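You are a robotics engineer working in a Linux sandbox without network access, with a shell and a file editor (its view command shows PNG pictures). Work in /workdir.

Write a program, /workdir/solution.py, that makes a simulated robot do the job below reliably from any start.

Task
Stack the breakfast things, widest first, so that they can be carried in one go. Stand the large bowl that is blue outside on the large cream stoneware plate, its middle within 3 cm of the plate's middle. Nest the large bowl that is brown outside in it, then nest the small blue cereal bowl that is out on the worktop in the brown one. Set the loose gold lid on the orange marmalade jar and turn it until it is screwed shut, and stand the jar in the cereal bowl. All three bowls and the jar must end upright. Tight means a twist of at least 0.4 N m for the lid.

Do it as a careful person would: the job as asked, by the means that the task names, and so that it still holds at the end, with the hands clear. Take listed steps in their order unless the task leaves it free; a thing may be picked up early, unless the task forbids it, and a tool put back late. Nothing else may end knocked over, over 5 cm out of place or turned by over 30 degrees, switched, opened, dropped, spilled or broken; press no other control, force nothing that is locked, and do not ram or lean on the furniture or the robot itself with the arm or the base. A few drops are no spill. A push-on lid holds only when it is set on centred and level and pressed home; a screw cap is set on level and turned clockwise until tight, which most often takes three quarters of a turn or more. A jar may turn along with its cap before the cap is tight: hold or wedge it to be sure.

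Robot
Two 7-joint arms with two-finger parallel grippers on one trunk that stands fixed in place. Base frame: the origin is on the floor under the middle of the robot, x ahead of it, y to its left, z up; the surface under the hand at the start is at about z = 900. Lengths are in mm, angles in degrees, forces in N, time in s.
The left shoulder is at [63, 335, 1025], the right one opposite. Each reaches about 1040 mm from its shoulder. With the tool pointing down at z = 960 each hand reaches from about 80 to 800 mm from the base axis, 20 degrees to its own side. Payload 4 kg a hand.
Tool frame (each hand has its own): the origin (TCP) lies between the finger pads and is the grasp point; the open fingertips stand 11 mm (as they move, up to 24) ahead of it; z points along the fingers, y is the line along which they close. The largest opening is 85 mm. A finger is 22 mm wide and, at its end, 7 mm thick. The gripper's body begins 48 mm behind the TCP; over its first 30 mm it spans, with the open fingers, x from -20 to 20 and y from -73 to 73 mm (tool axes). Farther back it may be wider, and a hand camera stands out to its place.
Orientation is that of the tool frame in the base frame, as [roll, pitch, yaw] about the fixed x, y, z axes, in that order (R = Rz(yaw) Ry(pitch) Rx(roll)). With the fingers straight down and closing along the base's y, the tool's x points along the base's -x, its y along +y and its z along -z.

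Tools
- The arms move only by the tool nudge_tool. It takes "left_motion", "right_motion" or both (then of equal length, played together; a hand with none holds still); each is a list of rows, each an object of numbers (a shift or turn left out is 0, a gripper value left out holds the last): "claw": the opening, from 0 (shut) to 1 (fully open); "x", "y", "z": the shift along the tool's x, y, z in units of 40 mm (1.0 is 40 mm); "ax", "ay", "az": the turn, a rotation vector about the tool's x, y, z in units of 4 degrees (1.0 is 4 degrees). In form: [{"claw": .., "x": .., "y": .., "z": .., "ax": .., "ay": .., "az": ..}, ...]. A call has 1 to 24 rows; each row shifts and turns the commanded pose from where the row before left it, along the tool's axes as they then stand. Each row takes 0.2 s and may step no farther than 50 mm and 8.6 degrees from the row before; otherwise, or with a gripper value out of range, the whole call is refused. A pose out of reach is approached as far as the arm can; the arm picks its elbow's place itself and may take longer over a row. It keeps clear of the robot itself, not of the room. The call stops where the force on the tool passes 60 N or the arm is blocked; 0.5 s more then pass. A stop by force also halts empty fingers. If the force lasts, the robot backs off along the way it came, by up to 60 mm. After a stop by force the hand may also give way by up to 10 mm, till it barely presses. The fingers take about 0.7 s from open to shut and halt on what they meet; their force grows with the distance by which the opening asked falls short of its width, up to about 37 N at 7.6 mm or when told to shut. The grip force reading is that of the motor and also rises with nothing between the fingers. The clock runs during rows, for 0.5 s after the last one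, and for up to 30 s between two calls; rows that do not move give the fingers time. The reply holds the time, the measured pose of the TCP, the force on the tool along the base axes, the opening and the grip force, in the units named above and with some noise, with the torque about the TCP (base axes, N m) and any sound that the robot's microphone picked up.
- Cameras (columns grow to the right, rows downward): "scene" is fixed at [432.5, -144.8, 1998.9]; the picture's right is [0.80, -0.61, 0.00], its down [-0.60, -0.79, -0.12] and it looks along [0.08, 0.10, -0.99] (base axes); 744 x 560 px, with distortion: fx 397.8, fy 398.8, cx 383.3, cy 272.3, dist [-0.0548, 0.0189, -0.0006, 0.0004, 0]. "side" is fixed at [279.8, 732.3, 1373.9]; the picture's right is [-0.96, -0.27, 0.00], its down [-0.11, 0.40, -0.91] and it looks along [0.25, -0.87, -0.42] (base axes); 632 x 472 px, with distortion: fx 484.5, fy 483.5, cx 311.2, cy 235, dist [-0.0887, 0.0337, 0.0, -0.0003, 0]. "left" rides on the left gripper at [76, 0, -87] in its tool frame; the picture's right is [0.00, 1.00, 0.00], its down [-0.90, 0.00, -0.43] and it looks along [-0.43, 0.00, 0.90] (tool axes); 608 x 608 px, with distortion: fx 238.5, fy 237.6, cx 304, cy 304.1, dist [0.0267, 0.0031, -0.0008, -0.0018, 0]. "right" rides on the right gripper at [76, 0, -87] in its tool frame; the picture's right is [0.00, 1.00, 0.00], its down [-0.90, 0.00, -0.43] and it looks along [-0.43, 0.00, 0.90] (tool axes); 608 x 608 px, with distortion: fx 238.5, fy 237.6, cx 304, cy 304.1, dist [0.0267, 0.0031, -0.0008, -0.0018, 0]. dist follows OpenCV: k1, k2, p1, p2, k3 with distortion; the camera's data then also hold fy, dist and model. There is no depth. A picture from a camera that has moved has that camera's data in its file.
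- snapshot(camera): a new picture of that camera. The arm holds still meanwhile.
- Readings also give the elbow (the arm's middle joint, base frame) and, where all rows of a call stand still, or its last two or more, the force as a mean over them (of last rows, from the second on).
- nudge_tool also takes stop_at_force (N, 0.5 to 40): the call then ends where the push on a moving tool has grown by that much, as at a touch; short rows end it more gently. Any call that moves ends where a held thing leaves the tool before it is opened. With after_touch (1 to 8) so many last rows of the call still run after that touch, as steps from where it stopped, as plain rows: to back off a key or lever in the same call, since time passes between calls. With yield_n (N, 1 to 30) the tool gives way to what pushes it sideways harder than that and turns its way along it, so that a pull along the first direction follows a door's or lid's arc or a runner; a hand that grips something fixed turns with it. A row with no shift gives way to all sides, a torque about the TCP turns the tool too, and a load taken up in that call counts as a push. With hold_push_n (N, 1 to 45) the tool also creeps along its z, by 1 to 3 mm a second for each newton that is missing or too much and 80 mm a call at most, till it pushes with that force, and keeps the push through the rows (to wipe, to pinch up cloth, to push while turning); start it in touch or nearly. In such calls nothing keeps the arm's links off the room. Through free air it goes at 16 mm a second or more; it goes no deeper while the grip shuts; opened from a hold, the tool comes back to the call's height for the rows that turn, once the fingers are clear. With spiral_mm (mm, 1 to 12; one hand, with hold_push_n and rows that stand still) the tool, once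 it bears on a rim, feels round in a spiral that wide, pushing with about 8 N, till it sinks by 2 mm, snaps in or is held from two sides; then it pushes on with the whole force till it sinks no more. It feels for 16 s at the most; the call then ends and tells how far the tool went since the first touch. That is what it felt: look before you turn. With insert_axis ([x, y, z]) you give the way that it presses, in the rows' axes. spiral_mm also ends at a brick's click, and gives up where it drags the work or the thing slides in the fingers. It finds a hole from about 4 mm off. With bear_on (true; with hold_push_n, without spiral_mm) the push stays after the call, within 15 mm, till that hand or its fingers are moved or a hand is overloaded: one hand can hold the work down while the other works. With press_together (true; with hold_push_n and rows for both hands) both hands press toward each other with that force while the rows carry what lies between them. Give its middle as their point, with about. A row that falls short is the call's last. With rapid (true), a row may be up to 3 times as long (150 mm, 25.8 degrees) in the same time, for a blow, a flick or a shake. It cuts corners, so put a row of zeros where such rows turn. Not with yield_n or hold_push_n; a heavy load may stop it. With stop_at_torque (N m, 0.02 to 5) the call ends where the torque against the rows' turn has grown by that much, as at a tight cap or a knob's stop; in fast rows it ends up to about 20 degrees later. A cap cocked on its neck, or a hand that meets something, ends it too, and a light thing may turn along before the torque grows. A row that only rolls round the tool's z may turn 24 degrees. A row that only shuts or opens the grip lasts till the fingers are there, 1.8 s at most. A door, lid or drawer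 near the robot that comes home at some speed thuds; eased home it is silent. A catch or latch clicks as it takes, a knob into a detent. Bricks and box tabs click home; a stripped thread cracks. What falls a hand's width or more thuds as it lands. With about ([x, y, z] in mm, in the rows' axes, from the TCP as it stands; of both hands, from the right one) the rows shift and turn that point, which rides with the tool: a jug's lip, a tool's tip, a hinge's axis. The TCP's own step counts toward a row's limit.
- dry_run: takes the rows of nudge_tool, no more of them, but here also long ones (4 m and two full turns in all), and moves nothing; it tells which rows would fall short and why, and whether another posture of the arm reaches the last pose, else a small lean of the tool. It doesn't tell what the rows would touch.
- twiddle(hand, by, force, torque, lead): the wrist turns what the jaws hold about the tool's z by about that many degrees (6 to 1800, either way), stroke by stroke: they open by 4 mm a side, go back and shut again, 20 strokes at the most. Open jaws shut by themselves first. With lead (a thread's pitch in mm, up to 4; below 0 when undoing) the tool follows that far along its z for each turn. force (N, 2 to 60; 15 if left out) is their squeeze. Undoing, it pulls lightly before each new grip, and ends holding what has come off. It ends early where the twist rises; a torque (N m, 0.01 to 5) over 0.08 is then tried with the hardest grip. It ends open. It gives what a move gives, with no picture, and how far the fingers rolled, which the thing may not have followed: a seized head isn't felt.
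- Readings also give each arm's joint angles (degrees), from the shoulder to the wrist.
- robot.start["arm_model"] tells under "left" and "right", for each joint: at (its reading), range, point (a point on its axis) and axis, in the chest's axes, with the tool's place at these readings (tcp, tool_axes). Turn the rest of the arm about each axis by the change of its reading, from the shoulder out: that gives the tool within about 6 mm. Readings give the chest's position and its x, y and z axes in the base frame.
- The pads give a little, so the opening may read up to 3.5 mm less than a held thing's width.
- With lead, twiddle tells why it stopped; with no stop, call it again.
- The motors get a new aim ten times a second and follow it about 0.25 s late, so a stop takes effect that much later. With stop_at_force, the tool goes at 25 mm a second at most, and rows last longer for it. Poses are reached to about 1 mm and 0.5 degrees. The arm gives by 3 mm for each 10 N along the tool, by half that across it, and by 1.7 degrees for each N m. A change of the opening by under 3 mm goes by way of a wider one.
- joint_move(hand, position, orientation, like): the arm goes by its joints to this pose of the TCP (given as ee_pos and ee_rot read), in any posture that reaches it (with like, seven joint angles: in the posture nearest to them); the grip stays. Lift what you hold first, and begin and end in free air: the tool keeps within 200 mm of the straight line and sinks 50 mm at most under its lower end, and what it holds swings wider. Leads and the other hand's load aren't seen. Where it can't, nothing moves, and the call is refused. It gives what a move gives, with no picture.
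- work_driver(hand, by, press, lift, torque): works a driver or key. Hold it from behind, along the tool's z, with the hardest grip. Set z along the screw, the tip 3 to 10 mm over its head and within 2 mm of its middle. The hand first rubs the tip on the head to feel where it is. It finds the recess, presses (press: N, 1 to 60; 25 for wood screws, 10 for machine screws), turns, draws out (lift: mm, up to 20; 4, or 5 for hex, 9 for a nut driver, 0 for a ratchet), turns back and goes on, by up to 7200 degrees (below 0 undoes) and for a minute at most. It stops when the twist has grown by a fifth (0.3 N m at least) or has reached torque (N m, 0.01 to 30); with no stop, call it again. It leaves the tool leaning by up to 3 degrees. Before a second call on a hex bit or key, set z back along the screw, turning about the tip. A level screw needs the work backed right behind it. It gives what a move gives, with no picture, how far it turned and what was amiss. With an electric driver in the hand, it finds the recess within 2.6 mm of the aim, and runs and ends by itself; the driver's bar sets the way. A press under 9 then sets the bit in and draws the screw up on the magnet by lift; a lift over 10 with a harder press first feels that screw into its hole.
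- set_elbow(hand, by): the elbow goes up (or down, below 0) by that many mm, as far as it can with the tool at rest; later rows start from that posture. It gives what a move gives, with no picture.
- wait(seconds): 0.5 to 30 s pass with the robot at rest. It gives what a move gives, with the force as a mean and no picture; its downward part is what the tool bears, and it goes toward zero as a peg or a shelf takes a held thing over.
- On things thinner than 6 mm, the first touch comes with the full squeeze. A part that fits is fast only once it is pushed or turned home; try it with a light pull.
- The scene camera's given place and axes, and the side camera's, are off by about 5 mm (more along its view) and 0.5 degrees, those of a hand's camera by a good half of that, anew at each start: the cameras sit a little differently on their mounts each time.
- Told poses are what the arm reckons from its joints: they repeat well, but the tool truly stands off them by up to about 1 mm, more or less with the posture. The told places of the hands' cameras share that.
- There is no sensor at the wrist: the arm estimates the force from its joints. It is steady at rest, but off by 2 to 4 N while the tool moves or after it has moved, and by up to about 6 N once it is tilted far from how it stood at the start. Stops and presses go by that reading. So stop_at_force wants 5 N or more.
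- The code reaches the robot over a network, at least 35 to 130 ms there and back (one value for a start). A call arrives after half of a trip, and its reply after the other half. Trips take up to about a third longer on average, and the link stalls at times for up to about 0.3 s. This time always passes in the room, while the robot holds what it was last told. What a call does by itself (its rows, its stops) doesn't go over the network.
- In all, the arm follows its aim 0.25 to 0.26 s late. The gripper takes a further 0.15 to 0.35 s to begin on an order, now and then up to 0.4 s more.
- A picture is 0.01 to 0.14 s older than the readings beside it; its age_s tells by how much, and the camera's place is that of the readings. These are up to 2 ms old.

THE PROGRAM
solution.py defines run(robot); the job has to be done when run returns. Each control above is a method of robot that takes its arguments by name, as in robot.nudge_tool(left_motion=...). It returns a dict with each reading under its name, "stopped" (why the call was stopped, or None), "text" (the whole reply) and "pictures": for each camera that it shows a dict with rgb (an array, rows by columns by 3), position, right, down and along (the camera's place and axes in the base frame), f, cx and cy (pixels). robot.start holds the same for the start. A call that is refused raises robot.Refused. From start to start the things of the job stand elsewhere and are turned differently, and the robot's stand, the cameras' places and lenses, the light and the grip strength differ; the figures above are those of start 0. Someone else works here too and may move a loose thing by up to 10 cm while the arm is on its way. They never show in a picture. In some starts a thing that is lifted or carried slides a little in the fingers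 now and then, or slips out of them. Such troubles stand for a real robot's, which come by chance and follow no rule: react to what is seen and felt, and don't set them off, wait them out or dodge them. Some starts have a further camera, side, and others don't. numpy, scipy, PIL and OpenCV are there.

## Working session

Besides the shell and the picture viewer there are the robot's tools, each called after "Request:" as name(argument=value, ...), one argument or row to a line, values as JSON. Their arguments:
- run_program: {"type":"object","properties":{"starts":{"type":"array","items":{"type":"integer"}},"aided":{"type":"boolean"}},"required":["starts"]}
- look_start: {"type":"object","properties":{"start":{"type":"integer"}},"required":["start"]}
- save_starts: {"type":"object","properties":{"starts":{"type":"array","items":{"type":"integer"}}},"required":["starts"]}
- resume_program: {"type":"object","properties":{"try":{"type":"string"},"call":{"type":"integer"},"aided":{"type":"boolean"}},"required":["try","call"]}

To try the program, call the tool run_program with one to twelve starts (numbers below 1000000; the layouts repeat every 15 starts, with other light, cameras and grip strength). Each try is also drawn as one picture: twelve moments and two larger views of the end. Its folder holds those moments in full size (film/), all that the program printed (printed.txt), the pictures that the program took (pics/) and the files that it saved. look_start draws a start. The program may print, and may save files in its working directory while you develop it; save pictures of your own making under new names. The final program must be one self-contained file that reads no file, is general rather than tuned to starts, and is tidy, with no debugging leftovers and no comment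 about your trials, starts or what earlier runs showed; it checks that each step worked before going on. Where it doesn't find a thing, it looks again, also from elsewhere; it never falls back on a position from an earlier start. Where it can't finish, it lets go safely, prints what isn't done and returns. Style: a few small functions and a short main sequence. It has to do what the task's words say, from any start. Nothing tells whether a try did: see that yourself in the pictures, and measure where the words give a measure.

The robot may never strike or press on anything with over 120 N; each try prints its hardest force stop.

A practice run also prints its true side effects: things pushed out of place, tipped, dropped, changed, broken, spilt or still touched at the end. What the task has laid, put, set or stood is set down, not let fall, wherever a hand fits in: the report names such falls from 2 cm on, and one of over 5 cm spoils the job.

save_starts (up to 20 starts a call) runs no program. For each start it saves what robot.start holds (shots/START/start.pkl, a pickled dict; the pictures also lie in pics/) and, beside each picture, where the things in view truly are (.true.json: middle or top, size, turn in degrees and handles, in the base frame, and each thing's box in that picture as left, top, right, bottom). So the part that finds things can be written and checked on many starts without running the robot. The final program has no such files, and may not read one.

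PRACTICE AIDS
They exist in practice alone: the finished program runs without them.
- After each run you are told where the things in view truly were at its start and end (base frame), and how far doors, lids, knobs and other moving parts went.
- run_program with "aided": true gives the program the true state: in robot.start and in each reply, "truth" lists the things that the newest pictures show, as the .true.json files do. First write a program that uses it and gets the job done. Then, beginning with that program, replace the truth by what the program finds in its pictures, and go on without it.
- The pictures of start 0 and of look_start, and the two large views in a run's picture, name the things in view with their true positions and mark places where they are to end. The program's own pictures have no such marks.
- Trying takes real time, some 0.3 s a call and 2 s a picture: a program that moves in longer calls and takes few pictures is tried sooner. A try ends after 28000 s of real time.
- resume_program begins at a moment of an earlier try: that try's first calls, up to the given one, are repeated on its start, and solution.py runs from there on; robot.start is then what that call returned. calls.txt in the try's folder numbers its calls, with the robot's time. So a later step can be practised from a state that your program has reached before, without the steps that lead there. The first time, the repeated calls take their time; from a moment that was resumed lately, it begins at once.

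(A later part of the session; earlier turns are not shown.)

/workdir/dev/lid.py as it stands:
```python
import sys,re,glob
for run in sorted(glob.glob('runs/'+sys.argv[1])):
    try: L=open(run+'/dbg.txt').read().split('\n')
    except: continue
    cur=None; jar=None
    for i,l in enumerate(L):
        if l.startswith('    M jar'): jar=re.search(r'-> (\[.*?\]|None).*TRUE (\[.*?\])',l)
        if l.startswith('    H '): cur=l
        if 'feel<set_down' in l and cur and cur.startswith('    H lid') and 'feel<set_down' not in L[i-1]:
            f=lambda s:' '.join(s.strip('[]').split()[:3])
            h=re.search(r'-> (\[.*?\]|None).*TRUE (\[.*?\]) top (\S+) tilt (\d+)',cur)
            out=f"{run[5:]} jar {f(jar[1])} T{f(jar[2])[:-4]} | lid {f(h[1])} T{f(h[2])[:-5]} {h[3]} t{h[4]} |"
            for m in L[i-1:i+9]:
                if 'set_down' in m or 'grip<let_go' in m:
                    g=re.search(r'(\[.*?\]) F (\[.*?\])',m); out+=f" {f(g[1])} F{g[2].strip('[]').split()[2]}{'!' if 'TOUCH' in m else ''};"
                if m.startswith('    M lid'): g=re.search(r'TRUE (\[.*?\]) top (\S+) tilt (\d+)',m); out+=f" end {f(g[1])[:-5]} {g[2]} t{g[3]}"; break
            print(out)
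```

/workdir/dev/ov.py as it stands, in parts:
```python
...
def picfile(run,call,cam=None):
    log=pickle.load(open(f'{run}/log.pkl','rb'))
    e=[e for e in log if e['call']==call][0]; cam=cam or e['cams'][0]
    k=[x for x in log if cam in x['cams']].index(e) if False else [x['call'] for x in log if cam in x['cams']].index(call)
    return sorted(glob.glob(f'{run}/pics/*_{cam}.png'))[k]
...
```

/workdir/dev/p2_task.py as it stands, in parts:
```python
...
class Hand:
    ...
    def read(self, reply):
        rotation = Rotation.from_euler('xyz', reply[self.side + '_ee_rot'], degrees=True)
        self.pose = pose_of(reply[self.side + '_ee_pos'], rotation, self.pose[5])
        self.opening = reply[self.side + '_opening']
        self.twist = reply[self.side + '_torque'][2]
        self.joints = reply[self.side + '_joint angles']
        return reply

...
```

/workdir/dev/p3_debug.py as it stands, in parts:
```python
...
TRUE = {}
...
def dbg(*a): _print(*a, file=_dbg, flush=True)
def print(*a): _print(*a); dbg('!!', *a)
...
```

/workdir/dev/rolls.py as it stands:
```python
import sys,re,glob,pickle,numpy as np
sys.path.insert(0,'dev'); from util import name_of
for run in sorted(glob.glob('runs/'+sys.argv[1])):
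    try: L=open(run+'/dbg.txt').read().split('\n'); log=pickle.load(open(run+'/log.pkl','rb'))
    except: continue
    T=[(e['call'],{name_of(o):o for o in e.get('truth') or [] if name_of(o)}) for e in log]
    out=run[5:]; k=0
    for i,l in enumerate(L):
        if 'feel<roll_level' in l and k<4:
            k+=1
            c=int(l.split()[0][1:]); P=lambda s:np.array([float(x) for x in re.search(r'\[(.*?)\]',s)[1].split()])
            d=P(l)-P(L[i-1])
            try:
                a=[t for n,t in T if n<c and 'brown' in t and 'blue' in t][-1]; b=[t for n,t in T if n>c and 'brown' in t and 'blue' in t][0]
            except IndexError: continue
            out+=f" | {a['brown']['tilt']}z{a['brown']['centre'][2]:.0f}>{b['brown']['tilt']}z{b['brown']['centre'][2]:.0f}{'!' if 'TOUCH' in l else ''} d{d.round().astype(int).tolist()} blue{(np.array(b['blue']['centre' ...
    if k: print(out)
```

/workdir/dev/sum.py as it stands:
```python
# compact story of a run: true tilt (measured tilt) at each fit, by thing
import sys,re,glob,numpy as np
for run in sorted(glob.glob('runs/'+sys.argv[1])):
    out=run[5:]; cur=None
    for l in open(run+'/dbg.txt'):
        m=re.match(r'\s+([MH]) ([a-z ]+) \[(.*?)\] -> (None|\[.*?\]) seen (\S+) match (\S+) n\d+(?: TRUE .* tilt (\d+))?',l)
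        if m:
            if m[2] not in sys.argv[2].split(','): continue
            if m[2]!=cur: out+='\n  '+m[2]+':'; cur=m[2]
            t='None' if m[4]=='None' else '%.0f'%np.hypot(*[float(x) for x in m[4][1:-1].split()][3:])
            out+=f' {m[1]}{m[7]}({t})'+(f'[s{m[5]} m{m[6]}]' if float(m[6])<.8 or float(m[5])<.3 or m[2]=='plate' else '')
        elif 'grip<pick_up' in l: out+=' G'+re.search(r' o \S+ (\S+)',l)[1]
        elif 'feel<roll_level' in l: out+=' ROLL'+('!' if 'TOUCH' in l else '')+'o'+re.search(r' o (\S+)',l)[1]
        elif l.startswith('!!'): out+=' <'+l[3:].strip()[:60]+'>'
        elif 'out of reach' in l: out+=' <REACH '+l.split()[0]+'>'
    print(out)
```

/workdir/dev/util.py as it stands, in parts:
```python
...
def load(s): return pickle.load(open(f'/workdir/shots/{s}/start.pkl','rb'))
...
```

Request:
run_program(
  starts=[30,31,35,37,38,39,40,41,42,43,44,45],
  aided=true,
)

```text
start 30: the program ran to its end; ended at 369 s after 222 calls; force stops 0; side effects: none; picture: runs/029_start30/film.png
truly, at the start (base frame, mm): serving bowl middle [420.0, 170.0, 950.0], turned -90.0 degrees; large stoneware plate middle [440.0, -100.0, 912.0], turned -90.0 degrees; serving bowl middle [420.0, -380.0, 950.0], turned -90.0 degrees; serving bowl top [420.0, 170.0, 908.0], turned -90.0 degrees; cereal bowl middle [821.0, 100.0, 934.0], turned -83.0 degrees; serving bowl brown top [420.0, -380.0, 908.0], turned -90.0 degrees; orange marmalade jar middle [630.0, -10.0, 951.0], turned -90.0 degrees; dirty bowl top [821.0, 100.0, 908.0], turned -83.0 degrees; mug middle [400.0, 382.0, 947.0], turned -90.0 degrees; lid middle [630.0, 130.0, 907.0], turned -90.0 degrees
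truly, at the end (base frame, mm): serving bowl middle [442.0, -101.0, 958.0], turned -130.0 degrees; large stoneware plate middle [440.0, -100.0, 912.0], turned -90.0 degrees; serving bowl middle [441.0, -102.0, 980.0], turned -69.0 degrees; serving bowl top [442.0, -101.0, 916.0], turned -130.0 degrees; cereal bowl middle [441.0, -101.0, 972.0], turned -107.0 degrees; serving bowl brown top [440.0, -103.0, 938.0], turned -69.0 degrees; orange marmalade jar middle [441.0, -99.0, 998.0], turned -92.0 degrees; dirty bowl top [440.0, -102.0, 946.0], turned -107.0 degrees; mug middle [400.0, 382.0, 947.0], turned -90.0 degrees; lid middle [443.0, -99.0, 1046.0], turned -2.0 degrees; sink plug middle [580.0, 445.0, 914.0], turned -90.0 degrees; notepad middle [597.0, -470.0, 904.0], turned -90.0 degrees
truly, parts that move: spray bottle trigger turns from 0 (shut) to 20 (open) degrees: -0 at the start, -0 to -0 on the way, -0 at the end; washing-up liquid flip lid turns from 0 (shut) to 150 (open) degrees: -0 at the start, -0 to -0 on the way, -0 at the end; wall cupboard light button slides from 0 (shut) to 2 (open) mm: -0 at the start, -0 to -0 on the way, -0 at the end
All done.

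start 31: the program ran to its end; ended at 352 s after 230 calls; force stops 0; side effects: none; picture: runs/029_start31/film.png
truly, at the start (base frame, mm): serving bowl middle [457.0, 231.0, 950.0], turned -91.0 degrees; large stoneware plate middle [427.0, -60.0, 912.0], turned 85.0 degrees; serving bowl middle [411.0, -441.0, 950.0], turned 9.0 degrees; serving bowl top [457.0, 231.0, 908.0], turned -91.0 degrees; cereal bowl middle [793.0, 174.0, 934.0], turned -88.0 degrees; serving bowl brown top [411.0, -441.0, 908.0], turned 9.0 degrees; orange marmalade jar middle [630.0, 40.0, 951.0], turned -90.0 degrees; dirty bowl top [793.0, 174.0, 908.0], turned -88.0 degrees; mug middle [400.0, 432.0, 947.0], turned -90.0 degrees; lid middle [630.0, 180.0, 907.0], turned -90.0 degrees
truly, at the end (base frame, mm): serving bowl middle [430.0, -58.0, 958.0], turned -91.0 degrees; large stoneware plate middle [427.0, -60.0, 912.0], turned 85.0 degrees; serving bowl middle [429.0, -59.0, 980.0], turned 29.0 degrees; serving bowl top [430.0, -58.0, 916.0], turned -91.0 degrees; cereal bowl middle [427.0, -59.0, 972.0], turned -92.0 degrees; serving bowl brown top [429.0, -60.0, 938.0], turned 29.0 degrees; orange marmalade jar middle [428.0, -58.0, 997.0], turned -93.0 degrees; dirty bowl top [427.0, -59.0, 946.0], turned -92.0 degrees; mug middle [400.0, 432.0, 947.0], turned -90.0 degrees; lid middle [429.0, -57.0, 1045.0], turned 1.0 degrees; notepad middle [597.0, -420.0, 904.0], turned -90.0 degrees; sink plug middle [580.0, 495.0, 914.0], turned -90.0 degrees; mug middle [625.0, -590.0, 947.0], turned -120.0 degrees
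truly, parts that move: spray bottle trigger turns from 0 (shut) to 20 (open) degrees: -0 at the start, -0 to -0 on the way, -0 at the end; washing-up liquid flip lid turns from 0 (shut) to 150 (open) degrees: -0 at the start, -0 to -0 on the way, -0 at the end; top drawer slides from 0 (shut) to 575 (open) mm: 0 at the start, 0 to 0 on the way, 0 at the end
All done.

start 35: the program ran to its end; ended at 396 s after 237 calls; force stops 0; side effects: none; picture: runs/029_start35/film.png
truly, at the start (base frame, mm): serving bowl middle [359.0, 234.0, 950.0], turned 92.0 degrees; large stoneware plate middle [390.0, -50.0, 912.0], turned -90.0 degrees; serving bowl middle [339.0, -441.0, 950.0], turned -97.0 degrees; serving bowl top [359.0, 234.0, 908.0], turned 92.0 degrees; cereal bowl middle [730.0, 181.0, 934.0], turned 12.0 degrees; serving bowl brown top [339.0, -441.0, 908.0], turned -97.0 degrees; orange marmalade jar middle [580.0, 40.0, 951.0], turned -90.0 degrees; dirty bowl top [730.0, 181.0, 908.0], turned 12.0 degrees; lid middle [580.0, 180.0, 907.0], turned -90.0 degrees; mug middle [350.0, 432.0, 947.0], turned -90.0 degrees; notepad middle [547.0, -420.0, 904.0], turned -90.0 degrees
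truly, at the end (base frame, mm): serving bowl middle [383.0, -43.0, 958.0], turned 21.0 degrees; large stoneware plate middle [390.0, -50.0, 912.0], turned -90.0 degrees; serving bowl middle [382.0, -43.0, 986.0], turned -85.0 degrees; serving bowl top [383.0, -43.0, 916.0], turned 21.0 degrees; cereal bowl middle [381.0, -40.0, 977.0], turned -10.0 degrees; serving bowl brown top [382.0, -43.0, 944.0], turned -85.0 degrees; orange marmalade jar middle [381.0, -39.0, 1003.0], turned -91.0 degrees; dirty bowl top [381.0, -40.0, 951.0], turned -10.0 degrees; mug middle [350.0, 432.0, 947.0], turned -90.0 degrees; notepad middle [547.0, -420.0, 904.0], turned -90.0 degrees; lid middle [381.0, -39.0, 1051.0], turned 10.0 degrees; sink plug middle [530.0, 495.0, 914.0], turned -90.0 degrees; mug middle [575.0, -590.0, 947.0], turned -120.0 degrees; sponge middle [652.0, 413.0, 916.0]; block of cheese middle [672.0, -449.0, 924.0], turned -70.0 degrees; saucer middle [672.0, -447.0, 910.0], turned -90.0 degrees
truly, parts that move: washing-up liquid flip lid turns from 0 (shut) to 150 (open) degrees: -0 at the start, -0 to -0 on the way, -0 at the end; spray bottle trigger turns from 0 (shut) to 20 (open) degrees: -0 at the start, -0 to -0 on the way, -0 at the end
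All done.

start 37: the program ran to its end; ended at 429 s after 266 calls; force stops 0; side effects: none; picture: runs/029_start37/film.png
truly, at the start (base frame, mm): serving bowl middle [420.0, 220.0, 950.0], turned -90.0 degrees; large stoneware plate middle [440.0, -50.0, 912.0], turned -90.0 degrees; serving bowl middle [375.0, -347.0, 950.0], turned -174.0 degrees; serving bowl top [420.0, 220.0, 908.0], turned -90.0 degrees; cereal bowl middle [788.0, 169.0, 934.0], turned 80.0 degrees; serving bowl brown top [375.0, -347.0, 908.0], turned -174.0 degrees; orange marmalade jar middle [630.0, 40.0, 951.0], turned -90.0 degrees; dirty bowl top [788.0, 169.0, 908.0], turned 80.0 degrees; mug middle [400.0, 432.0, 947.0], turned -90.0 degrees; lid middle [630.0, 180.0, 907.0], turned -90.0 degrees
truly, at the end (base frame, mm): serving bowl middle [439.0, -46.0, 958.0], turned -99.0 degrees; large stoneware plate middle [440.0, -50.0, 912.0], turned -90.0 degrees; serving bowl middle [439.0, -46.0, 987.0], turned -170.0 degrees; serving bowl top [439.0, -46.0, 916.0], turned -99.0 degrees; cereal bowl middle [439.0, -48.0, 979.0], turned 68.0 degrees; serving bowl brown top [439.0, -46.0, 945.0], turned -170.0 degrees; orange marmalade jar middle [439.0, -47.0, 1005.0], turned -96.0 degrees; dirty bowl top [439.0, -48.0, 953.0], turned 68.0 degrees; mug middle [400.0, 432.0, 947.0], turned -90.0 degrees; lid middle [440.0, -47.0, 1053.0], turned 5.0 degrees; notepad middle [597.0, -420.0, 904.0], turned -90.0 degrees; sink plug middle [580.0, 495.0, 914.0], turned -90.0 degrees; mug middle [625.0, -590.0, 947.0], turned -120.0 degrees
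truly, parts that move: washing-up liquid flip lid turns from 0 (shut) to 150 (open) degrees: -0 at the start, -0 to -0 on the way, -0 at the end; spray bottle trigger turns from 0 (shut) to 20 (open) degrees: -0 at the start, -0 to -0 on the way, -0 at the end; top drawer slides from 0 (shut) to 575 (open) mm: 0 at the start, 0 to 0 on the way, 0 at the end
All done.

start 38: the program ran to its end; ended at 377 s after 220 calls; force stops 0; side effects: none; picture: runs/029_start38/film.png
truly, at the start (base frame, mm): serving bowl middle [377.0, 232.0, 950.0], turned -88.0 degrees; large stoneware plate middle [440.0, -50.0, 912.0], turned -90.0 degrees; serving bowl middle [405.0, -319.0, 950.0], turned 7.0 degrees; serving bowl top [377.0, 232.0, 908.0], turned -88.0 degrees; cereal bowl middle [790.0, 158.0, 934.0], turned 21.0 degrees; serving bowl brown top [405.0, -319.0, 908.0], turned 7.0 degrees; orange marmalade jar middle [630.0, 40.0, 951.0], turned -90.0 degrees; dirty bowl top [790.0, 158.0, 908.0], turned 21.0 degrees; mug middle [400.0, 432.0, 947.0], turned -90.0 degrees; lid middle [630.0, 180.0, 907.0], turned -90.0 degrees
truly, at the end (base frame, mm): serving bowl middle [442.0, -46.0, 958.0], turned -151.0 degrees; large stoneware plate middle [440.0, -50.0, 912.0], turned -90.0 degrees; serving bowl middle [442.0, -47.0, 980.0], turned 8.0 degrees; cereal bowl middle [436.0, -43.0, 972.0], turned 9.0 degrees; orange marmalade jar middle [436.0, -41.0, 998.0], turned -93.0 degrees; dirty bowl top [435.0, -43.0, 946.0], turned 9.0 degrees; mug middle [400.0, 432.0, 947.0], turned -90.0 degrees; lid middle [436.0, -41.0, 1046.0], turned -1.0 degrees; notepad middle [597.0, -420.0, 904.0], turned -90.0 degrees; sink plug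 middle [580.0, 495.0, 914.0], turned -90.0 degrees; mug middle [625.0, -590.0, 947.0], turned -120.0 degrees
truly, parts that move: washing-up liquid flip lid turns from 0 (shut) to 150 (open) degrees: -0 at the start, -0 to -0 on the way, -0 at the end; spray bottle trigger turns from 0 (shut) to 20 (open) degrees: -0 at the start, -0 to -0 on the way, -0 at the end; wall cupboard light button slides from 0 (shut) to 2 (open) mm: -0 at the start, -0 to -0 on the way, -0 at the end
All done.

start 39: the program ran to its end; ended at 353 s after 223 calls; force stops 0; side effects: none; picture: runs/029_start39/film.png
truly, at the start (base frame, mm): serving bowl middle [398.0, 225.0, 950.0], turned -96.0 degrees; large stoneware plate middle [390.0, -50.0, 912.0], turned -90.0 degrees; serving bowl middle [354.0, -373.0, 950.0], turned -86.0 degrees; serving bowl top [398.0, 225.0, 908.0], turned -96.0 degrees; cereal bowl middle [748.0, 157.0, 934.0], turned 170.0 degrees; serving bowl brown top [354.0, -373.0, 908.0], turned -86.0 degrees; orange marmalade jar middle [591.0, 274.0, 951.0], turned 2.0 degrees; dirty bowl top [748.0, 157.0, 908.0], turned 170.0 degrees; mug middle [350.0, 432.0, 947.0], turned -90.0 degrees; lid middle [580.0, 180.0, 907.0], turned -90.0 degrees
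truly, at the end (base frame, mm): serving bowl middle [389.0, -52.0, 958.0], turned -151.0 degrees; large stoneware plate middle [390.0, -50.0, 912.0], turned -90.0 degrees; serving bowl middle [388.0, -55.0, 987.0], turned -82.0 degrees; serving bowl top [389.0, -52.0, 916.0], turned -151.0 degrees; cereal bowl middle [384.0, -50.0, 979.0], turned 152.0 degrees; serving bowl brown top [388.0, -57.0, 945.0], turned -82.0 degrees; orange marmalade jar middle [384.0, -48.0, 1004.0], turned 2.0 degrees; dirty bowl top [384.0, -51.0, 953.0], turned 152.0 degrees; mug middle [350.0, 432.0, 947.0], turned -90.0 degrees; lid middle [385.0, -46.0, 1052.0], turned 7.0 degrees; notepad middle [547.0, -420.0, 904.0], turned -90.0 degrees; sink plug middle [530.0, 495.0, 914.0], turned -90.0 degrees; mug middle [575.0, -590.0, 947.0], turned -120.0 degrees; sponge middle [652.0, 413.0, 916.0]; block of cheese middle [672.0, -449.0, 924.0], turned -70.0 degrees; saucer middle [672.0, -447.0, 910.0], turned -90.0 degrees
truly, parts that move: washing-up liquid flip lid turns from 0 (shut) to 150 (open) degrees: -0 at the start, -0 to -0 on the way, -0 at the end; spray bottle trigger turns from 0 (shut) to 20 (open) degrees: -0 at the start, -0 to -0 on the way, -0 at the end
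All done.

start 40: the program ran to its end; ended at 356 s after 215 calls; force stops 0; side effects: none; picture: runs/029_start40/film.png
truly, at the start (base frame, mm): serving bowl middle [370.0, 220.0, 950.0], turned -90.0 degrees; large stoneware plate middle [390.0, -50.0, 912.0], turned -90.0 degrees; serving bowl middle [367.0, -397.0, 950.0], turned -97.0 degrees; serving bowl top [370.0, 220.0, 908.0], turned -90.0 degrees; cereal bowl middle [745.0, 163.0, 934.0], turned -122.0 degrees; serving bowl brown top [367.0, -397.0, 908.0], turned -97.0 degrees; orange marmalade jar middle [580.0, 40.0, 951.0], turned -90.0 degrees; dirty bowl top [745.0, 163.0, 908.0], turned -122.0 degrees; mug middle [350.0, 432.0, 947.0], turned -90.0 degrees; lid middle [580.0, 180.0, 907.0], turned -90.0 degrees
truly, at the end (base frame, mm): serving bowl middle [387.0, -48.0, 958.0], turned -148.0 degrees; large stoneware plate middle [390.0, -50.0, 912.0], turned -90.0 degrees; serving bowl middle [386.0, -48.0, 982.0], turned -86.0 degrees; serving bowl top [387.0, -48.0, 916.0], turned -148.0 degrees; cereal bowl middle [381.0, -43.0, 975.0], turned -142.0 degrees; serving bowl brown top [385.0, -48.0, 941.0], turned -86.0 degrees; orange marmalade jar middle [381.0, -42.0, 1000.0], turned -91.0 degrees; dirty bowl top [380.0, -43.0, 949.0], turned -142.0 degrees; mug middle [350.0, 432.0, 947.0], turned -90.0 degrees; lid middle [382.0, -42.0, 1048.0], turned 1.0 degrees; notepad middle [547.0, -420.0, 904.0], turned -90.0 degrees; sink plug middle [530.0, 495.0, 914.0], turned -90.0 degrees; mug middle [575.0, -590.0, 947.0], turned -120.0 degrees; sponge middle [652.0, 413.0, 916.0]; block of cheese middle [672.0, -449.0, 924.0], turned -70.0 degrees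; saucer middle [672.0, -447.0, 910.0], turned -90.0 degrees
truly, parts that move: washing-up liquid flip lid turns from 0 (shut) to 150 (open) degrees: -0 at the start, -0 to -0 on the way, -0 at the end; spray bottle trigger turns from 0 (shut) to 20 (open) degrees: -0 at the start, -0 to -0 on the way, -0 at the end
All done.

start 41: the program ran to its end; ended at 362 s after 226 calls; force stops 0; side effects: none; picture: runs/029_start41/film.png
truly, at the start (base frame, mm): serving bowl middle [415.0, 149.0, 950.0], turned -83.0 degrees; large stoneware plate middle [433.0, -158.0, 912.0], turned -177.0 degrees; serving bowl middle [399.0, -437.0, 950.0], turned 98.0 degrees; serving bowl top [415.0, 149.0, 908.0], turned -83.0 degrees; cereal bowl middle [821.0, 94.0, 934.0], turned -177.0 degrees; serving bowl brown top [399.0, -437.0, 908.0], turned 98.0 degrees; orange marmalade jar middle [630.0, -10.0, 951.0], turned -90.0 degrees; dirty bowl top [821.0, 94.0, 908.0], turned -177.0 degrees; mug middle [400.0, 382.0, 947.0], turned -90.0 degrees; lid middle [630.0, 130.0, 907.0], turned -90.0 degrees
truly, at the end (base frame, mm): serving bowl middle [436.0, -152.0, 958.0], turned -122.0 degrees; large stoneware plate middle [433.0, -158.0, 912.0], turned -177.0 degrees; serving bowl middle [436.0, -152.0, 979.0], turned 118.0 degrees; serving bowl top [436.0, -152.0, 916.0], turned -122.0 degrees; cereal bowl middle [433.0, -151.0, 971.0], turned 165.0 degrees; serving bowl brown top [436.0, -152.0, 937.0], turned 118.0 degrees; orange marmalade jar middle [433.0, -151.0, 997.0], turned -93.0 degrees; dirty bowl top [433.0, -151.0, 945.0], turned 165.0 degrees; mug middle [400.0, 382.0, 947.0], turned -90.0 degrees; lid middle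 [433.0, -151.0, 1045.0], turned 3.0 degrees; sink plug middle [580.0, 445.0, 914.0], turned -90.0 degrees; notepad middle [597.0, -470.0, 904.0], turned -90.0 degrees
truly, parts that move: wall cupboard light button slides from 0 (shut) to 2 (open) mm: -0 at the start, -0 to -0 on the way, -0 at the end; spray bottle trigger turns from 0 (shut) to 20 (open) degrees: -0 at the start, -0 to -0 on the way, -0 at the end; washing-up liquid flip lid turns from 0 (shut) to 150 (open) degrees: -0 at the start, -0 to -0 on the way, -0 at the end
All done.

start 42: the program ran to its end; ended at 352 s after 222 calls; force stops 0; side effects: none; picture: runs/029_start42/film.png
truly, at the start (base frame, mm): serving bowl middle [370.0, 220.0, 950.0], turned -90.0 degrees; large stoneware plate middle [390.0, -50.0, 912.0], turned -90.0 degrees; serving bowl middle [334.0, -385.0, 950.0], turned -2.0 degrees; serving bowl top [370.0, 220.0, 908.0], turned -90.0 degrees; cereal bowl middle [709.0, 168.0, 934.0], turned 175.0 degrees; serving bowl brown top [334.0, -385.0, 908.0], turned -2.0 degrees; orange marmalade jar middle [580.0, 40.0, 951.0], turned -90.0 degrees; dirty bowl top [709.0, 168.0, 908.0], turned 175.0 degrees; mug middle [350.0, 432.0, 947.0], turned -90.0 degrees; lid middle [580.0, 180.0, 907.0], turned -90.0 degrees
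truly, at the end (base frame, mm): serving bowl middle [386.0, -51.0, 958.0], turned -151.0 degrees; large stoneware plate middle [390.0, -50.0, 912.0], turned -90.0 degrees; serving bowl middle [385.0, -51.0, 984.0], turned 5.0 degrees; cereal bowl middle [384.0, -53.0, 976.0], turned 171.0 degrees; serving bowl brown top [384.0, -52.0, 942.0], turned 5.0 degrees; orange marmalade jar middle [384.0, -53.0, 1001.0], turned -90.0 degrees; dirty bowl top [384.0, -53.0, 950.0], turned 171.0 degrees; mug middle [350.0, 432.0, 947.0], turned -90.0 degrees; lid middle [385.0, -52.0, 1049.0], turned 8.0 degrees; notepad middle [547.0, -420.0, 904.0], turned -90.0 degrees; sink plug middle [530.0, 495.0, 914.0], turned -90.0 degrees; mug middle [575.0, -590.0, 947.0], turned -120.0 degrees; sponge middle [652.0, 413.0, 916.0]; block of cheese middle [673.0, -449.0, 924.0], turned -70.0 degrees; saucer middle [672.0, -447.0, 910.0], turned -90.0 degrees
truly, parts that move: washing-up liquid flip lid turns from 0 (shut) to 150 (open) degrees: -0 at the start, -0 to -0 on the way, -0 at the end; spray bottle trigger turns from 0 (shut) to 20 (open) degrees: -0 at the start, -0 to -0 on the way, -0 at the end
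All done.

start 43: the program ran to its end; ended at 391 s after 231 calls; force stops 0; side effects: none; picture: runs/029_start43/film.png
truly, at the start (base frame, mm): serving bowl middle [450.0, 262.0, 950.0], turned 1.0 degrees; large stoneware plate middle [490.0, 0.0, 912.0], turned -90.0 degrees; serving bowl middle [446.0, -333.0, 950.0], turned -113.0 degrees; serving bowl top [450.0, 262.0, 908.0], turned 1.0 degrees; cereal bowl middle [875.0, 220.0, 934.0], turned -90.0 degrees; serving bowl brown top [446.0, -333.0, 908.0], turned -113.0 degrees; orange marmalade jar middle [680.0, 90.0, 951.0], turned -90.0 degrees; dirty bowl top [875.0, 220.0, 908.0], turned -90.0 degrees; mug middle [450.0, 482.0, 947.0], turned -90.0 degrees; lid middle [680.0, 230.0, 907.0], turned -90.0 degrees
truly, at the end (base frame, mm): serving bowl middle [486.0, -3.0, 958.0], turned -7.0 degrees; large stoneware plate middle [490.0, 0.0, 912.0], turned -90.0 degrees; serving bowl middle [485.0, -5.0, 983.0], turned -91.0 degrees; serving bowl top [486.0, -3.0, 916.0], turned -7.0 degrees; cereal bowl middle [482.0, -6.0, 976.0], turned -107.0 degrees; serving bowl brown top [483.0, -8.0, 942.0], turned -91.0 degrees; orange marmalade jar middle [483.0, -3.0, 1001.0], turned -86.0 degrees; dirty bowl top [481.0, -8.0, 950.0], turned -107.0 degrees; mug middle [450.0, 482.0, 947.0], turned -90.0 degrees; lid middle [485.0, -1.0, 1049.0], turned 10.0 degrees; notepad middle [647.0, -370.0, 904.0], turned -90.0 degrees; dish brush middle [450.0, -650.0, 920.0], turned -90.0 degrees; sink plug middle [630.0, 545.0, 914.0], turned -90.0 degrees
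truly, parts that move: kitchen scale tare button slides from 0 (shut) to 2 (open) mm: -0 at the start, -0 to -0 on the way, -0 at the end; kettle switch turns from 0 (shut) to 14 (open) degrees: 0 at the start, 0 to 0 on the way, 0 at the end; washing-up liquid flip lid turns from 0 (shut) to 150 (open) degrees: -0 at the start, -0 to -0 on the way, -0 at the end; spray bottle trigger turns from 0 (shut) to 20 (open) degrees: -0 at the start, -0 to -0 on the way, -0 at the end; wall cupboard light button slides from 0 (shut) to 2 (open) mm: -0 at the start, -0 to -0 on the way, -0 at the end
All done.

start 44: the program ran to its end; ended at 353 s after 220 calls; force stops 0; side effects: none; picture: runs/029_start44/film.png
truly, at the start (base frame, mm): serving bowl middle [396.0, 170.0, 950.0], turned -180.0 degrees; large stoneware plate middle [440.0, -100.0, 912.0], turned -90.0 degrees; serving bowl middle [394.0, -396.0, 950.0], turned -94.0 degrees; serving bowl top [396.0, 170.0, 908.0], turned -180.0 degrees; cereal bowl middle [799.0, 126.0, 934.0], turned 69.0 degrees; serving bowl brown top [394.0, -396.0, 908.0], turned -94.0 degrees; orange marmalade jar middle [630.0, -10.0, 951.0], turned -90.0 degrees; dirty bowl top [799.0, 126.0, 908.0], turned 69.0 degrees; mug middle [400.0, 382.0, 947.0], turned -90.0 degrees; lid middle [630.0, 130.0, 907.0], turned -90.0 degrees
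truly, at the end (base frame, mm): serving bowl middle [440.0, -99.0, 958.0], turned 134.0 degrees; large stoneware plate middle [440.0, -100.0, 912.0], turned -90.0 degrees; serving bowl middle [434.0, -103.0, 987.0], turned -77.0 degrees; cereal bowl middle [433.0, -103.0, 979.0], turned 51.0 degrees; serving bowl brown top [431.0, -105.0, 945.0], turned -77.0 degrees; orange marmalade jar middle [435.0, -101.0, 1005.0], turned -92.0 degrees; dirty bowl top [432.0, -104.0, 953.0], turned 51.0 degrees; mug middle [400.0, 382.0, 947.0], turned -90.0 degrees; lid middle [438.0, -100.0, 1053.0], turned 9.0 degrees; sink plug middle [580.0, 445.0, 914.0], turned -90.0 degrees; notepad middle [597.0, -470.0, 904.0], turned -90.0 degrees
truly, parts that move: washing-up liquid flip lid turns from 0 (shut) to 150 (open) degrees: -0 at the start, -0 to -0 on the way, -0 at the end; spray bottle trigger turns from 0 (shut) to 20 (open) degrees: -0 at the start, -0 to -0 on the way, -0 at the end
All done.

start 45: the program ran to its end; ended at 350 s after 213 calls; force stops 0; side effects: none; picture: runs/029_start45/film.png
truly, at the start (base frame, mm): serving bowl middle [420.0, 170.0, 950.0], turned -90.0 degrees; large stoneware plate middle [440.0, -100.0, 912.0], turned -90.0 degrees; serving bowl middle [420.0, -380.0, 950.0], turned -90.0 degrees; serving bowl top [420.0, 170.0, 908.0], turned -90.0 degrees; cereal bowl middle [821.0, 100.0, 934.0], turned -83.0 degrees; serving bowl brown top [420.0, -380.0, 908.0], turned -90.0 degrees; orange marmalade jar middle [630.0, -10.0, 951.0], turned -90.0 degrees; dirty bowl top [821.0, 100.0, 908.0], turned -83.0 degrees; mug middle [400.0, 382.0, 947.0], turned -90.0 degrees; lid middle [630.0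, 130.0, 907.0], turned -90.0 degrees
truly, at the end (base frame, mm): serving bowl middle [441.0, -99.0, 958.0], turned -132.0 degrees; large stoneware plate middle [440.0, -100.0, 912.0], turned -90.0 degrees; serving bowl middle [440.0, -99.0, 982.0], turned -74.0 degrees; cereal bowl middle [438.0, -97.0, 974.0], turned -106.0 degrees; serving bowl brown top [439.0, -99.0, 940.0], turned -74.0 degrees; orange marmalade jar middle [439.0, -96.0, 999.0], turned -91.0 degrees; dirty bowl top [438.0, -97.0, 948.0], turned -106.0 degrees; mug middle [400.0, 382.0, 947.0], turned -90.0 degrees; lid middle [440.0, -96.0, 1047.0], turned 1.0 degrees; sink plug middle [580.0, 445.0, 914.0], turned -90.0 degrees; notepad middle [597.0, -470.0, 904.0], turned -90.0 degrees
truly, parts that move: spray bottle trigger turns from 0 (shut) to 20 (open) degrees: -0 at the start, -0 to -0 on the way, -0 at the end; washing-up liquid flip lid turns from 0 (shut) to 150 (open) degrees: -0 at the start, -0 to -0 on the way, -0 at the end; wall cupboard light button slides from 0 (shut) to 2 (open) mm: -0 at the start, -0 to -0 on the way, -0 at the end
All done.
```

```bash
cd /workdir && for r in runs/029_*; do echo -n "${r#runs/029_} "; grep 'mean_twist' $r/dbg.txt | sed 's/.*Tz//' | awk '{printf "%s ", $1; if (NR==1) g=$4} END {printf "g%s", g}'; grep 'M closed jar' $r/dbg.txt | tail -1 | sed 's/.*tilt/ tilt/'; done; python3 dev/rolls.py '029*'; python3 dev/sum.py '029_start37' 'blue bowl,brown bowl,cereal bowl,closed jar' | cut -c1-400; python3 dev/lid.py '029*' | sed 's/ jar.*|.*|//'; grep -c 'stand_by<' runs/029_*/dbg.txt | tr '\n' ' '
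```

```text
start30 0.71 0.72 0.98 1.27 0.02 0.03 0.06 0.04 g40.7 tilt 1 yaw -2.0
start31 0.85 0.86 0.79 0.79 0.06 0.06 0.08 0.08 g38.4 tilt 1 yaw 1.0
start35 0.57 0.65 0.63 0.72 -0.04 -0.07 -0.07 -0.03 g30.9 tilt 0 yaw 10.0
start37 0.67 0.72 0.78 0.89 0.05 0.03 0.07 0.02 g27.8 tilt 1 yaw 5.0
start38 0.75 0.74 0.82 0.8 0.14 0.12 0.13 0.12 g34.0 tilt 0 yaw -1.0
start39 0.48 0.55 0.66 0.77 -0.08 -0.05 -0.09 -0.08 g22.8 tilt 2 yaw 7.0
start40 0.61 0.53 0.66 0.65 -0.07 -0.06 -0.03 -0.01 g43.6 tilt 1 yaw 1.0
start41 0.8 0.78 0.8 0.82 0.06 0.04 0.06 0.06 g39.9 tilt 0 yaw 3.0
start42 0.65 0.77 0.75 0.74 -0.03 -0.03 -0.02 0.0 g25.2 tilt 1 yaw 8.0
start43 0.6 0.41 0.7 0.53 -0.26 -0.28 -0.28 -0.32 g35.2 tilt 4 yaw 10.0
start44 0.7 0.7 0.63 0.65 -0.06 -0.04 -0.06 -0.05 g25.2 tilt 4 yaw 9.0
start45 0.65 0.74 0.76 0.83 0.09 0.1 0.11 0.11 g27.6 tilt 1 yaw 1.0
029_start30 | 9z982>2z980 d[-3,-3,-14] blue[1,0]
029_start31 | 15z984>1z980 d[-5,-6,-27] blue[3,3]
029_start35 | 21z988>8z986 d[-10,-8,-34] blue[-1,0] | 8z986>0z986 d[1,2,12] blue[-5,6]
029_start37 | 18z987>8z986 d[-8,-6,-28] blue[-1,3] | 8z986>1z987 d[0,0,14] blue[4,1]
029_start38 | 15z984>1z980 d[-6,-6,-27] blue[1,4]
029_start39 | 22z988>3z987 d[-10,-8,-34] blue[0,0]
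029_start40 | 15z984>1z983 d[-7,-4,-25] blue[-1,2]
029_start41 | 23z987>6z981! d[-9,-8,-34] blue[0,1] | 6z981>0z979 d[2,1,8] blue[4,5]
029_start42 | 21z987>1z984 d[-10,-8,-35] blue[-3,1]
029_start43 | 20z986>4z984 d[-9,-8,-29] blue[-2,1] | 4z984>4z984 d[-1,-2,-1] blue[-1,-3]
029_start44 | 20z988>4z987 d[-9,-8,-33] blue[0,0]
029_start45 | 18z985>1z982 d[-5,-7,-31] blue[1,1]
029_start37
  blue bowl: M0(0) M0(0) G22.9 H7(6) H6(6) H6(6) H6(6) H0(0) M0(0)
  brown bowl: M0(0) G23.9 H1(1) H1(2) H1(1) H1(2) H1(1)
  blue bowl: M0(0)
  brown bowl: M18(18) ROLLo4.8 M8(8) M8(8) ROLLo8.0 M1(1)
  cereal bowl: M0(1) G27.7 H4(4) H4(4) H4(3) H4(4) H4(3) H1(1)
  brown bowl: M1(1)
  cereal bowl: M1(1) G27.2 G27.5
  closed jar: M0(0) M0(0) M0(0) M0(0) G27.8 H2(0) H5(0) H5(0) H5(0) H5(0) H5(0)
  brown bowl: M1(1)
  closed jar: H5(0) M5(0) M5(6) M5(6) G27.9 H4(6) H4(6) H4(6) H4(6) H3(0)
  brown bowl: M1(1)
  closed jar: H2(0) M1(0) M1(1) <All done.>
runs/029_start30/dbg.txt:0 runs/029_start31/dbg.txt:0 runs/029_start35/dbg.txt:0 runs/029_start37/dbg.txt:0 runs/029_start38/dbg.txt:0 runs/029_start39/dbg.txt:0 runs/029_start40/dbg.txt:0 runs/029_start41/dbg.txt:0 runs/029_start42/dbg.txt:0 runs/029_start43/dbg.txt:0 runs/029_start44/dbg.txt:0 runs/029_start45/dbg.txt:0 
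```

```bash
cd /workdir && for r in runs/029_*; do echo -n "${r#runs/029_} "; awk '/^    H lid/{buf=""; on=1; h=$0} on&&/^#/{buf=buf" | "$4" "$0} /^    M lid/&&on{print buf, $0; on=0}' $r/dbg.txt | sed -E 's/#[0-9]+ [0-9.]+ [lr] [^ ]+ \[ *[0-9.]+ +[0-9.]+ +([0-9.]+) *\] F \[[^]]*\] Tz [^ ]+ o [^ ]+ [^ ]+ j \[[^]]*\]/\1/g; s/\| move<let_go.*M lid.*-> \[ *[0-9.]+ +[0-9.]+ +([0-9.]+).*top/ seen \1 top/; s/ +/ /g'; done; grep -hE ' [lr] (hand_for|stand_back|release_jar)<' runs/029_*/dbg.txt | sed -E 's/ F \[[^]]*\] Tz [^ ]*//' | cut -c1-140; grep -hiE 'thud|crack|click|clink|sound|heard' runs/029_*/dbg.txt | sed -E 's/ F \[.* j \[[^]]*\]//' | cut -c1-160 | head
```

```text
start30  | move<carry 1042.2 | feel<<genexpr> 1018.2 TOUCH | grip<let_go 1018.3 seen 1006.5 top 1009.0 tilt 0 yaw -90.0
start31  | move<carry 1042.7 | feel<<genexpr> 1019.9 TOUCH | grip<let_go 1019.9 seen 1007.4 top 1009.0 tilt 0 yaw -89.0
start35  | move<carry 1039.9 | feel<<genexpr> 1026.1 TOUCH | feel<<genexpr> 1019. TOUCH | grip<let_go 1019. seen 1008. top 1009.0 tilt 0 yaw -84.0
start37  | move<carry 1041.1 | feel<<genexpr> 1018.2 TOUCH | grip<let_go 1018.2 seen 1007.3 top 1009.0 tilt 0 yaw -89.0
start38  | move<carry 1042.4 | feel<<genexpr> 1019. TOUCH | grip<let_go 1019. seen 1007.4 top 1009.0 tilt 0 yaw -89.0
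start39  | move<carry 1040.2 | feel<<genexpr> 1026.3 TOUCH | feel<<genexpr> 1019. TOUCH | grip<let_go 1018.9 seen 1007.6 top 1009.0 tilt 0 yaw -90.0
start40  | move<carry 1042.6 | feel<<genexpr> 1018.9 TOUCH | grip<let_go 1018.9 seen 1006.4 top 1009.0 tilt 0 yaw -90.0
start41  | move<carry 1042.4 | feel<<genexpr> 1019.9 TOUCH | grip<let_go 1020. seen 1007.6 top 1009.0 tilt 0 yaw -89.0
start42  | move<carry 1039.6 | feel<<genexpr> 1017.6 TOUCH | grip<let_go 1017.6 seen 1008. top 1009.0 tilt 0 yaw -86.0
start43  | move<carry 1037. | feel<<genexpr> 1012.4 TOUCH | grip<let_go 1012.4 seen 1006.9 top 1009.0 tilt 0 yaw -84.0
start44  | move<carry 1042.1 | feel<<genexpr> 1020.1 TOUCH | grip<let_go 1020.1 seen 1007.9 top 1009.0 tilt 0 yaw -84.0
start45  | move<carry 1039.4 | feel<<genexpr> 1017.2 TOUCH | grip<let_go 1017. seen 1008. top 1009.0 tilt 0 yaw -90.0
#28 62.7 l hand_for<stack_bowl [ 360.   369.6 1220.5] o 27.2 0.1 j [-8, -8, 7, 83, -7, 95, -52]  
#194 327.0 r release_jar<screw_shut [ 359.9 -370.2 1220.3] o 85.1 0.0 j [-6, -8, 9, 83, -7, 95, -51]  
#208 347.3 r release_jar<screw_shut [ 360.  -369.6 1220.6] o 85.1 0.0 j [-7, -8, 8, 83, -7, 94, -52]  
#237 396.0 l stand_back<run [ 360.1  369.9 1220.6] o 85.1 0.1 j [-6, -8, 8, 83, -6, 95, -53]  
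#192 334.1 r release_jar<screw_shut [ 359.7 -370.2 1220.1] o 85.1 0.1 j [-6, -8, 8, 84, -7, 94, -51]  
#193 311.3 r release_jar<screw_shut [ 360.9 -369.8 1219.5] o 85.0 0.2 j [-7, -8, 7, 83, -7, 94, -52]  
#185 313.2 r release_jar<screw_shut [ 359.8 -370.1 1219.7] o 85.2 0.1 j [-6, -8, 8, 83, -7, 94, -52]  
#28 62.3 l hand_for<stack_bowl [ 359.5  370.6 1220.2] o 29.2 0.0 j [-10, -8, 6, 83, -8, 94, -51]  
#194 311.8 r release_jar<screw_shut [ 359.7 -369.7 1220. ] o 85.2 0.1 j [-5, -8, 9, 83, -7, 95, -52]  
#202 347.8 r release_jar<screw_shut [ 360.2 -370.1 1220.6] o 85.2 0.1 j [-6, -8, 8, 83, -7, 95, -51]  
#192 313.1 r release_jar<screw_shut [ 360.1 -370.5 1219.9] o 84.8 0.1 j [-6, -8, 8, 84, -7, 94, -52]  
#28 61.5 l hand_for<stack_bowl [ 359.4  370.2 1220.2] o 27.2 0.1 j [-8, -8, 6, 83, -8, 95, -51]  
#185 309.4 r release_jar<screw_shut [ 359.8 -369.8 1220.4] o 84.8 0.1 j [-6, -8, 8, 84, -7, 94, -51]  
```

```bash
cd /workdir && n=$(grep -n 'M lid' runs/029_start43/dbg.txt | head -1 | cut -d: -f1); grep -E -A3 'M lid|H lid' runs/029_start43/dbg.txt | grep -v 'snap\| S \|^--' | sed -E 's/ j \[[^]]*\]//; s/ +/ /g; s/\[ /[/g' | cut -c1-160 | head -32
```

```text
 M lid [678. 232. 914. 0. 0.] -> [679.3 230.9 914.1 -0. 0. ] seen 1.00 match 1.00 n1 TRUE [680 230 907] top 914.0 tilt 0 yaw -90.0
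#131 217.3 l move<pick_up [678.9 230.8 932.8] F [0.7 -1. -0.3] Tz -0.11 o 85.2 0.1 
#132 218.6 l feel<<genexpr> [678.9 230.9 922.1] F [0.7 -1.2 0.9] Tz -0.13 o 85.2 0.0 
#133 220.5 l grip<pick_up [679.2 230.6 923.2] F [0.9 -1.2 2.3] Tz -0.22 o 60.5 36.3 
 H lid [679.1 231.5 933.8 0. 0.1] -> [678.4 231. 932.2 0. 0.1] seen 0.73 match 0.95 n1 TRUE [679 230 927] top 934.0 tilt 0 yaw -89.0
#136 222.7 l move<carry [679.5 230.6 962.8] F [-0.2 0.2 -1.1] Tz -0.19 o 60.5 35.3 
 H lid [678.9 230.4 952.1 0.1 -0. ] -> [678.5 230.4 951.1 0.1 -0. ] seen 0.74 match 0.98 n1 TRUE [679 230 946] top 953.0 tilt 0 yaw -89.0
#138 224.2 l move<carry [678.8 230.7 999.7] F [0.1 -1.5 -0.8] Tz -0.09 o 60.0 33.9 
 H lid [677.8 230.5 988. 0. 0.1] -> [677.3 230.1 987.9 0. 0.1] seen 0.74 match 0.99 n1 TRUE [678 230 983] top 990.0 tilt 0 yaw -85.0
#140 226.1 l move<carry [678.8 229.7 1058.9] F [0. -0.7 -1.5] Tz -0.29 o 60.0 33.6 
 H lid [677.4 229.1 1047.1 0.1 -0. ] -> [677.5 229.8 1047.6 0.1 -0. ] seen 0.74 match 0.97 n1 TRUE [678 229 1042] top 1049.0 tilt 0 yaw -85.0
#142 229.1 l move<carry [471.1 207.3 1073.2] F [1.2 -2.5 -1.1] Tz -0.16 o 60.0 33.1 
 H lid [469.8 207.4 1061.9 0.4 0.3] -> [469.8 207. 1067.8 0.4 0.3] seen 0.72 match 1.00 n1 TRUE [471 207 1063] top 1070.0 tilt 1 yaw -84.0
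 M jar [496.6 278.8 1002.8 0. 0. ] -> [495.3 276.4 1002.7 0. 0. ] seen 1.00 match 1.00 n1 TRUE [496 276 951] top 1002.5 tilt 0 yaw -90.0
#144 231.0 l move<carry [496.4 277.4 1072.7] F [-0.3 -1.2 0.7] Tz -0.24 o 60.0 33.8 
 H lid [494.8 275.6 1040.9 -0. 0.2] -> [494.6 275.7 1040.7 -0. 0.2] seen 0.72 match 0.99 n1 TRUE [495 275 1036] top 1043.0 tilt 0 yaw -84.0
#147 233.4 l move<carry [497.6 277.3 1037. ] F [0.7 -0.9 -0.2] Tz -0.1 o 60.0 33.3 
#148 235.5 l feel<<genexpr> [496.8 276.5 1012.4] F [1. -1.1 0.5] Tz -0.19 o 60.0 33.7 TOUCH 
#149 236.7 l grip<let_go [496.8 276.5 1012.4] F [0.4 -1.2 0. ] Tz -0.27 o 85.2 0.0 
 M lid [495.3 276.3 1006.8 0. -0.1] -> [496.1 276.1 1006.9 0. -0.1] seen 1.00 match 1.00 n1 TRUE [497 276 1002] top 1009.0 tilt 0 yaw -84.0
#152 239.8 l move<travel [496.8 277.2 1109.7] F [-0.1 -0.4 -0.7] Tz -0.18 o 85.2 0.0 
#153 243.2 l move<travel [467.8 354.1 1109.5] F [1. -2.5 -0.2] Tz -0.19 o 85.2 0.0 
#154 246.7 l move<travel [440.7 431.2 1111.2] F [1.5 -2.4 0.4] Tz -0.27 o 85.2 0.0 
```

```bash
cd /workdir && cat > dev/slides.py <<'EOF'
# true moves of held things in the tool frame between pictures
import sys,re,glob,pickle,numpy as np
sys.path.insert(0,'dev'); from util import name_of,readpic; from ov import picfile
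import json
for run in sorted(glob.glob('runs/'+sys.argv[1])):
    try: L=open(run+'/dbg.txt').read().split('\n'); log={e['call']:e for e in pickle.load(open(run+'/log.pkl','rb'))}
    except: continue
    prev=None; call=0; out=''
    for l in L:
        if l.startswith('#'):
            call=int(l.split()[0][1:])
            if 'grip<' in l: prev=None
        m=re.match(r'\s+H ([a-z ]+) \[.*TRUE \[(.*?)\] top \S+ tilt (\d+)',l)
        if m and call in log:
            p=json.load(open(picfile(run,call)[:-4]+'.json'))
            R=np.array([p['right'],p['down'],p['along']]).T@np.array([[0,1,0],[-.9,0,-.43],[-.43,0,.9]])/np.array([.99745,1,.99745])
            rel=R.T@(np.array([float(x) for x in m[2].split()])-p['position'])+[76,0,-87]
            if prev is not None and np.abs(rel-prev).max()>2.5: out+=f" | {m[1]} #{call} {np.round(rel-prev).astype(int).tolist()} t{m[3]}"
            prev=rel
    if out: print(run[5:],out)
EOF
python3 dev/slides.py '0[12][15789]_*'; ls -d runs/0[12][15789]_* | wc -l
```

```text
017_start10  | blue bowl #22 [-7, -1, 3] t3 | brown bowl #50 [0, 4, 5] t4
017_start11  | blue bowl #15 [1, -2, 3] t9 | blue bowl #21 [0, 0, 6] t1
017_start13  | blue bowl #20 [1, 0, 3] t2
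017_start3  | cereal bowl #87 [3, 0, 0] t2 | cereal bowl #91 [0, 0, 3] t12
017_start5  | blue bowl #20 [1, -4, 4] t3
018_start10  | blue bowl #21 [1, -25, 36] t20 | blue bowl #46 [1, -5, 19] t11 | brown bowl #77 [0, 2, 3] t3 | closed jar #231 [-16, 1, 37] t1
018_start11  | cereal bowl #91 [-1, 0, 3] t3
018_start7  | closed jar #228 [-5, 0, 4] t2 | closed jar #231 [-3, 0, 1] t7
021_start21  | jar #103 [-20, 0, 33] t0
021_start26  | lid #180 [-1, 0, -38] t0 | closed jar #251 [-23, 0, 36] t0
021_start27  | blue bowl #18 [-1, -10, 25] t8
025_start28  | cereal bowl #82 [1, 1, 6] t1
025_start33  | cereal bowl #84 [2, 1, 9] t2
029_start35  | blue bowl #18 [1, -2, 3] t2 | brown bowl #43 [1, 5, 5] t4
029_start37  | cereal bowl #99 [0, -1, 8] t4 | closed jar #256 [-5, -1, 5] t2
029_start42  | cereal bowl #89 [-1, 0, 5] t1
029_start43  | cereal bowl #84 [1, 1, 3] t1 | lid #143 [1, 0, -7] t1
029_start44  | blue bowl #15 [1, -2, 3] t9 | brown bowl #42 [1, 5, 6] t5 | cereal bowl #89 [-2, 1, 3] t1
52
```

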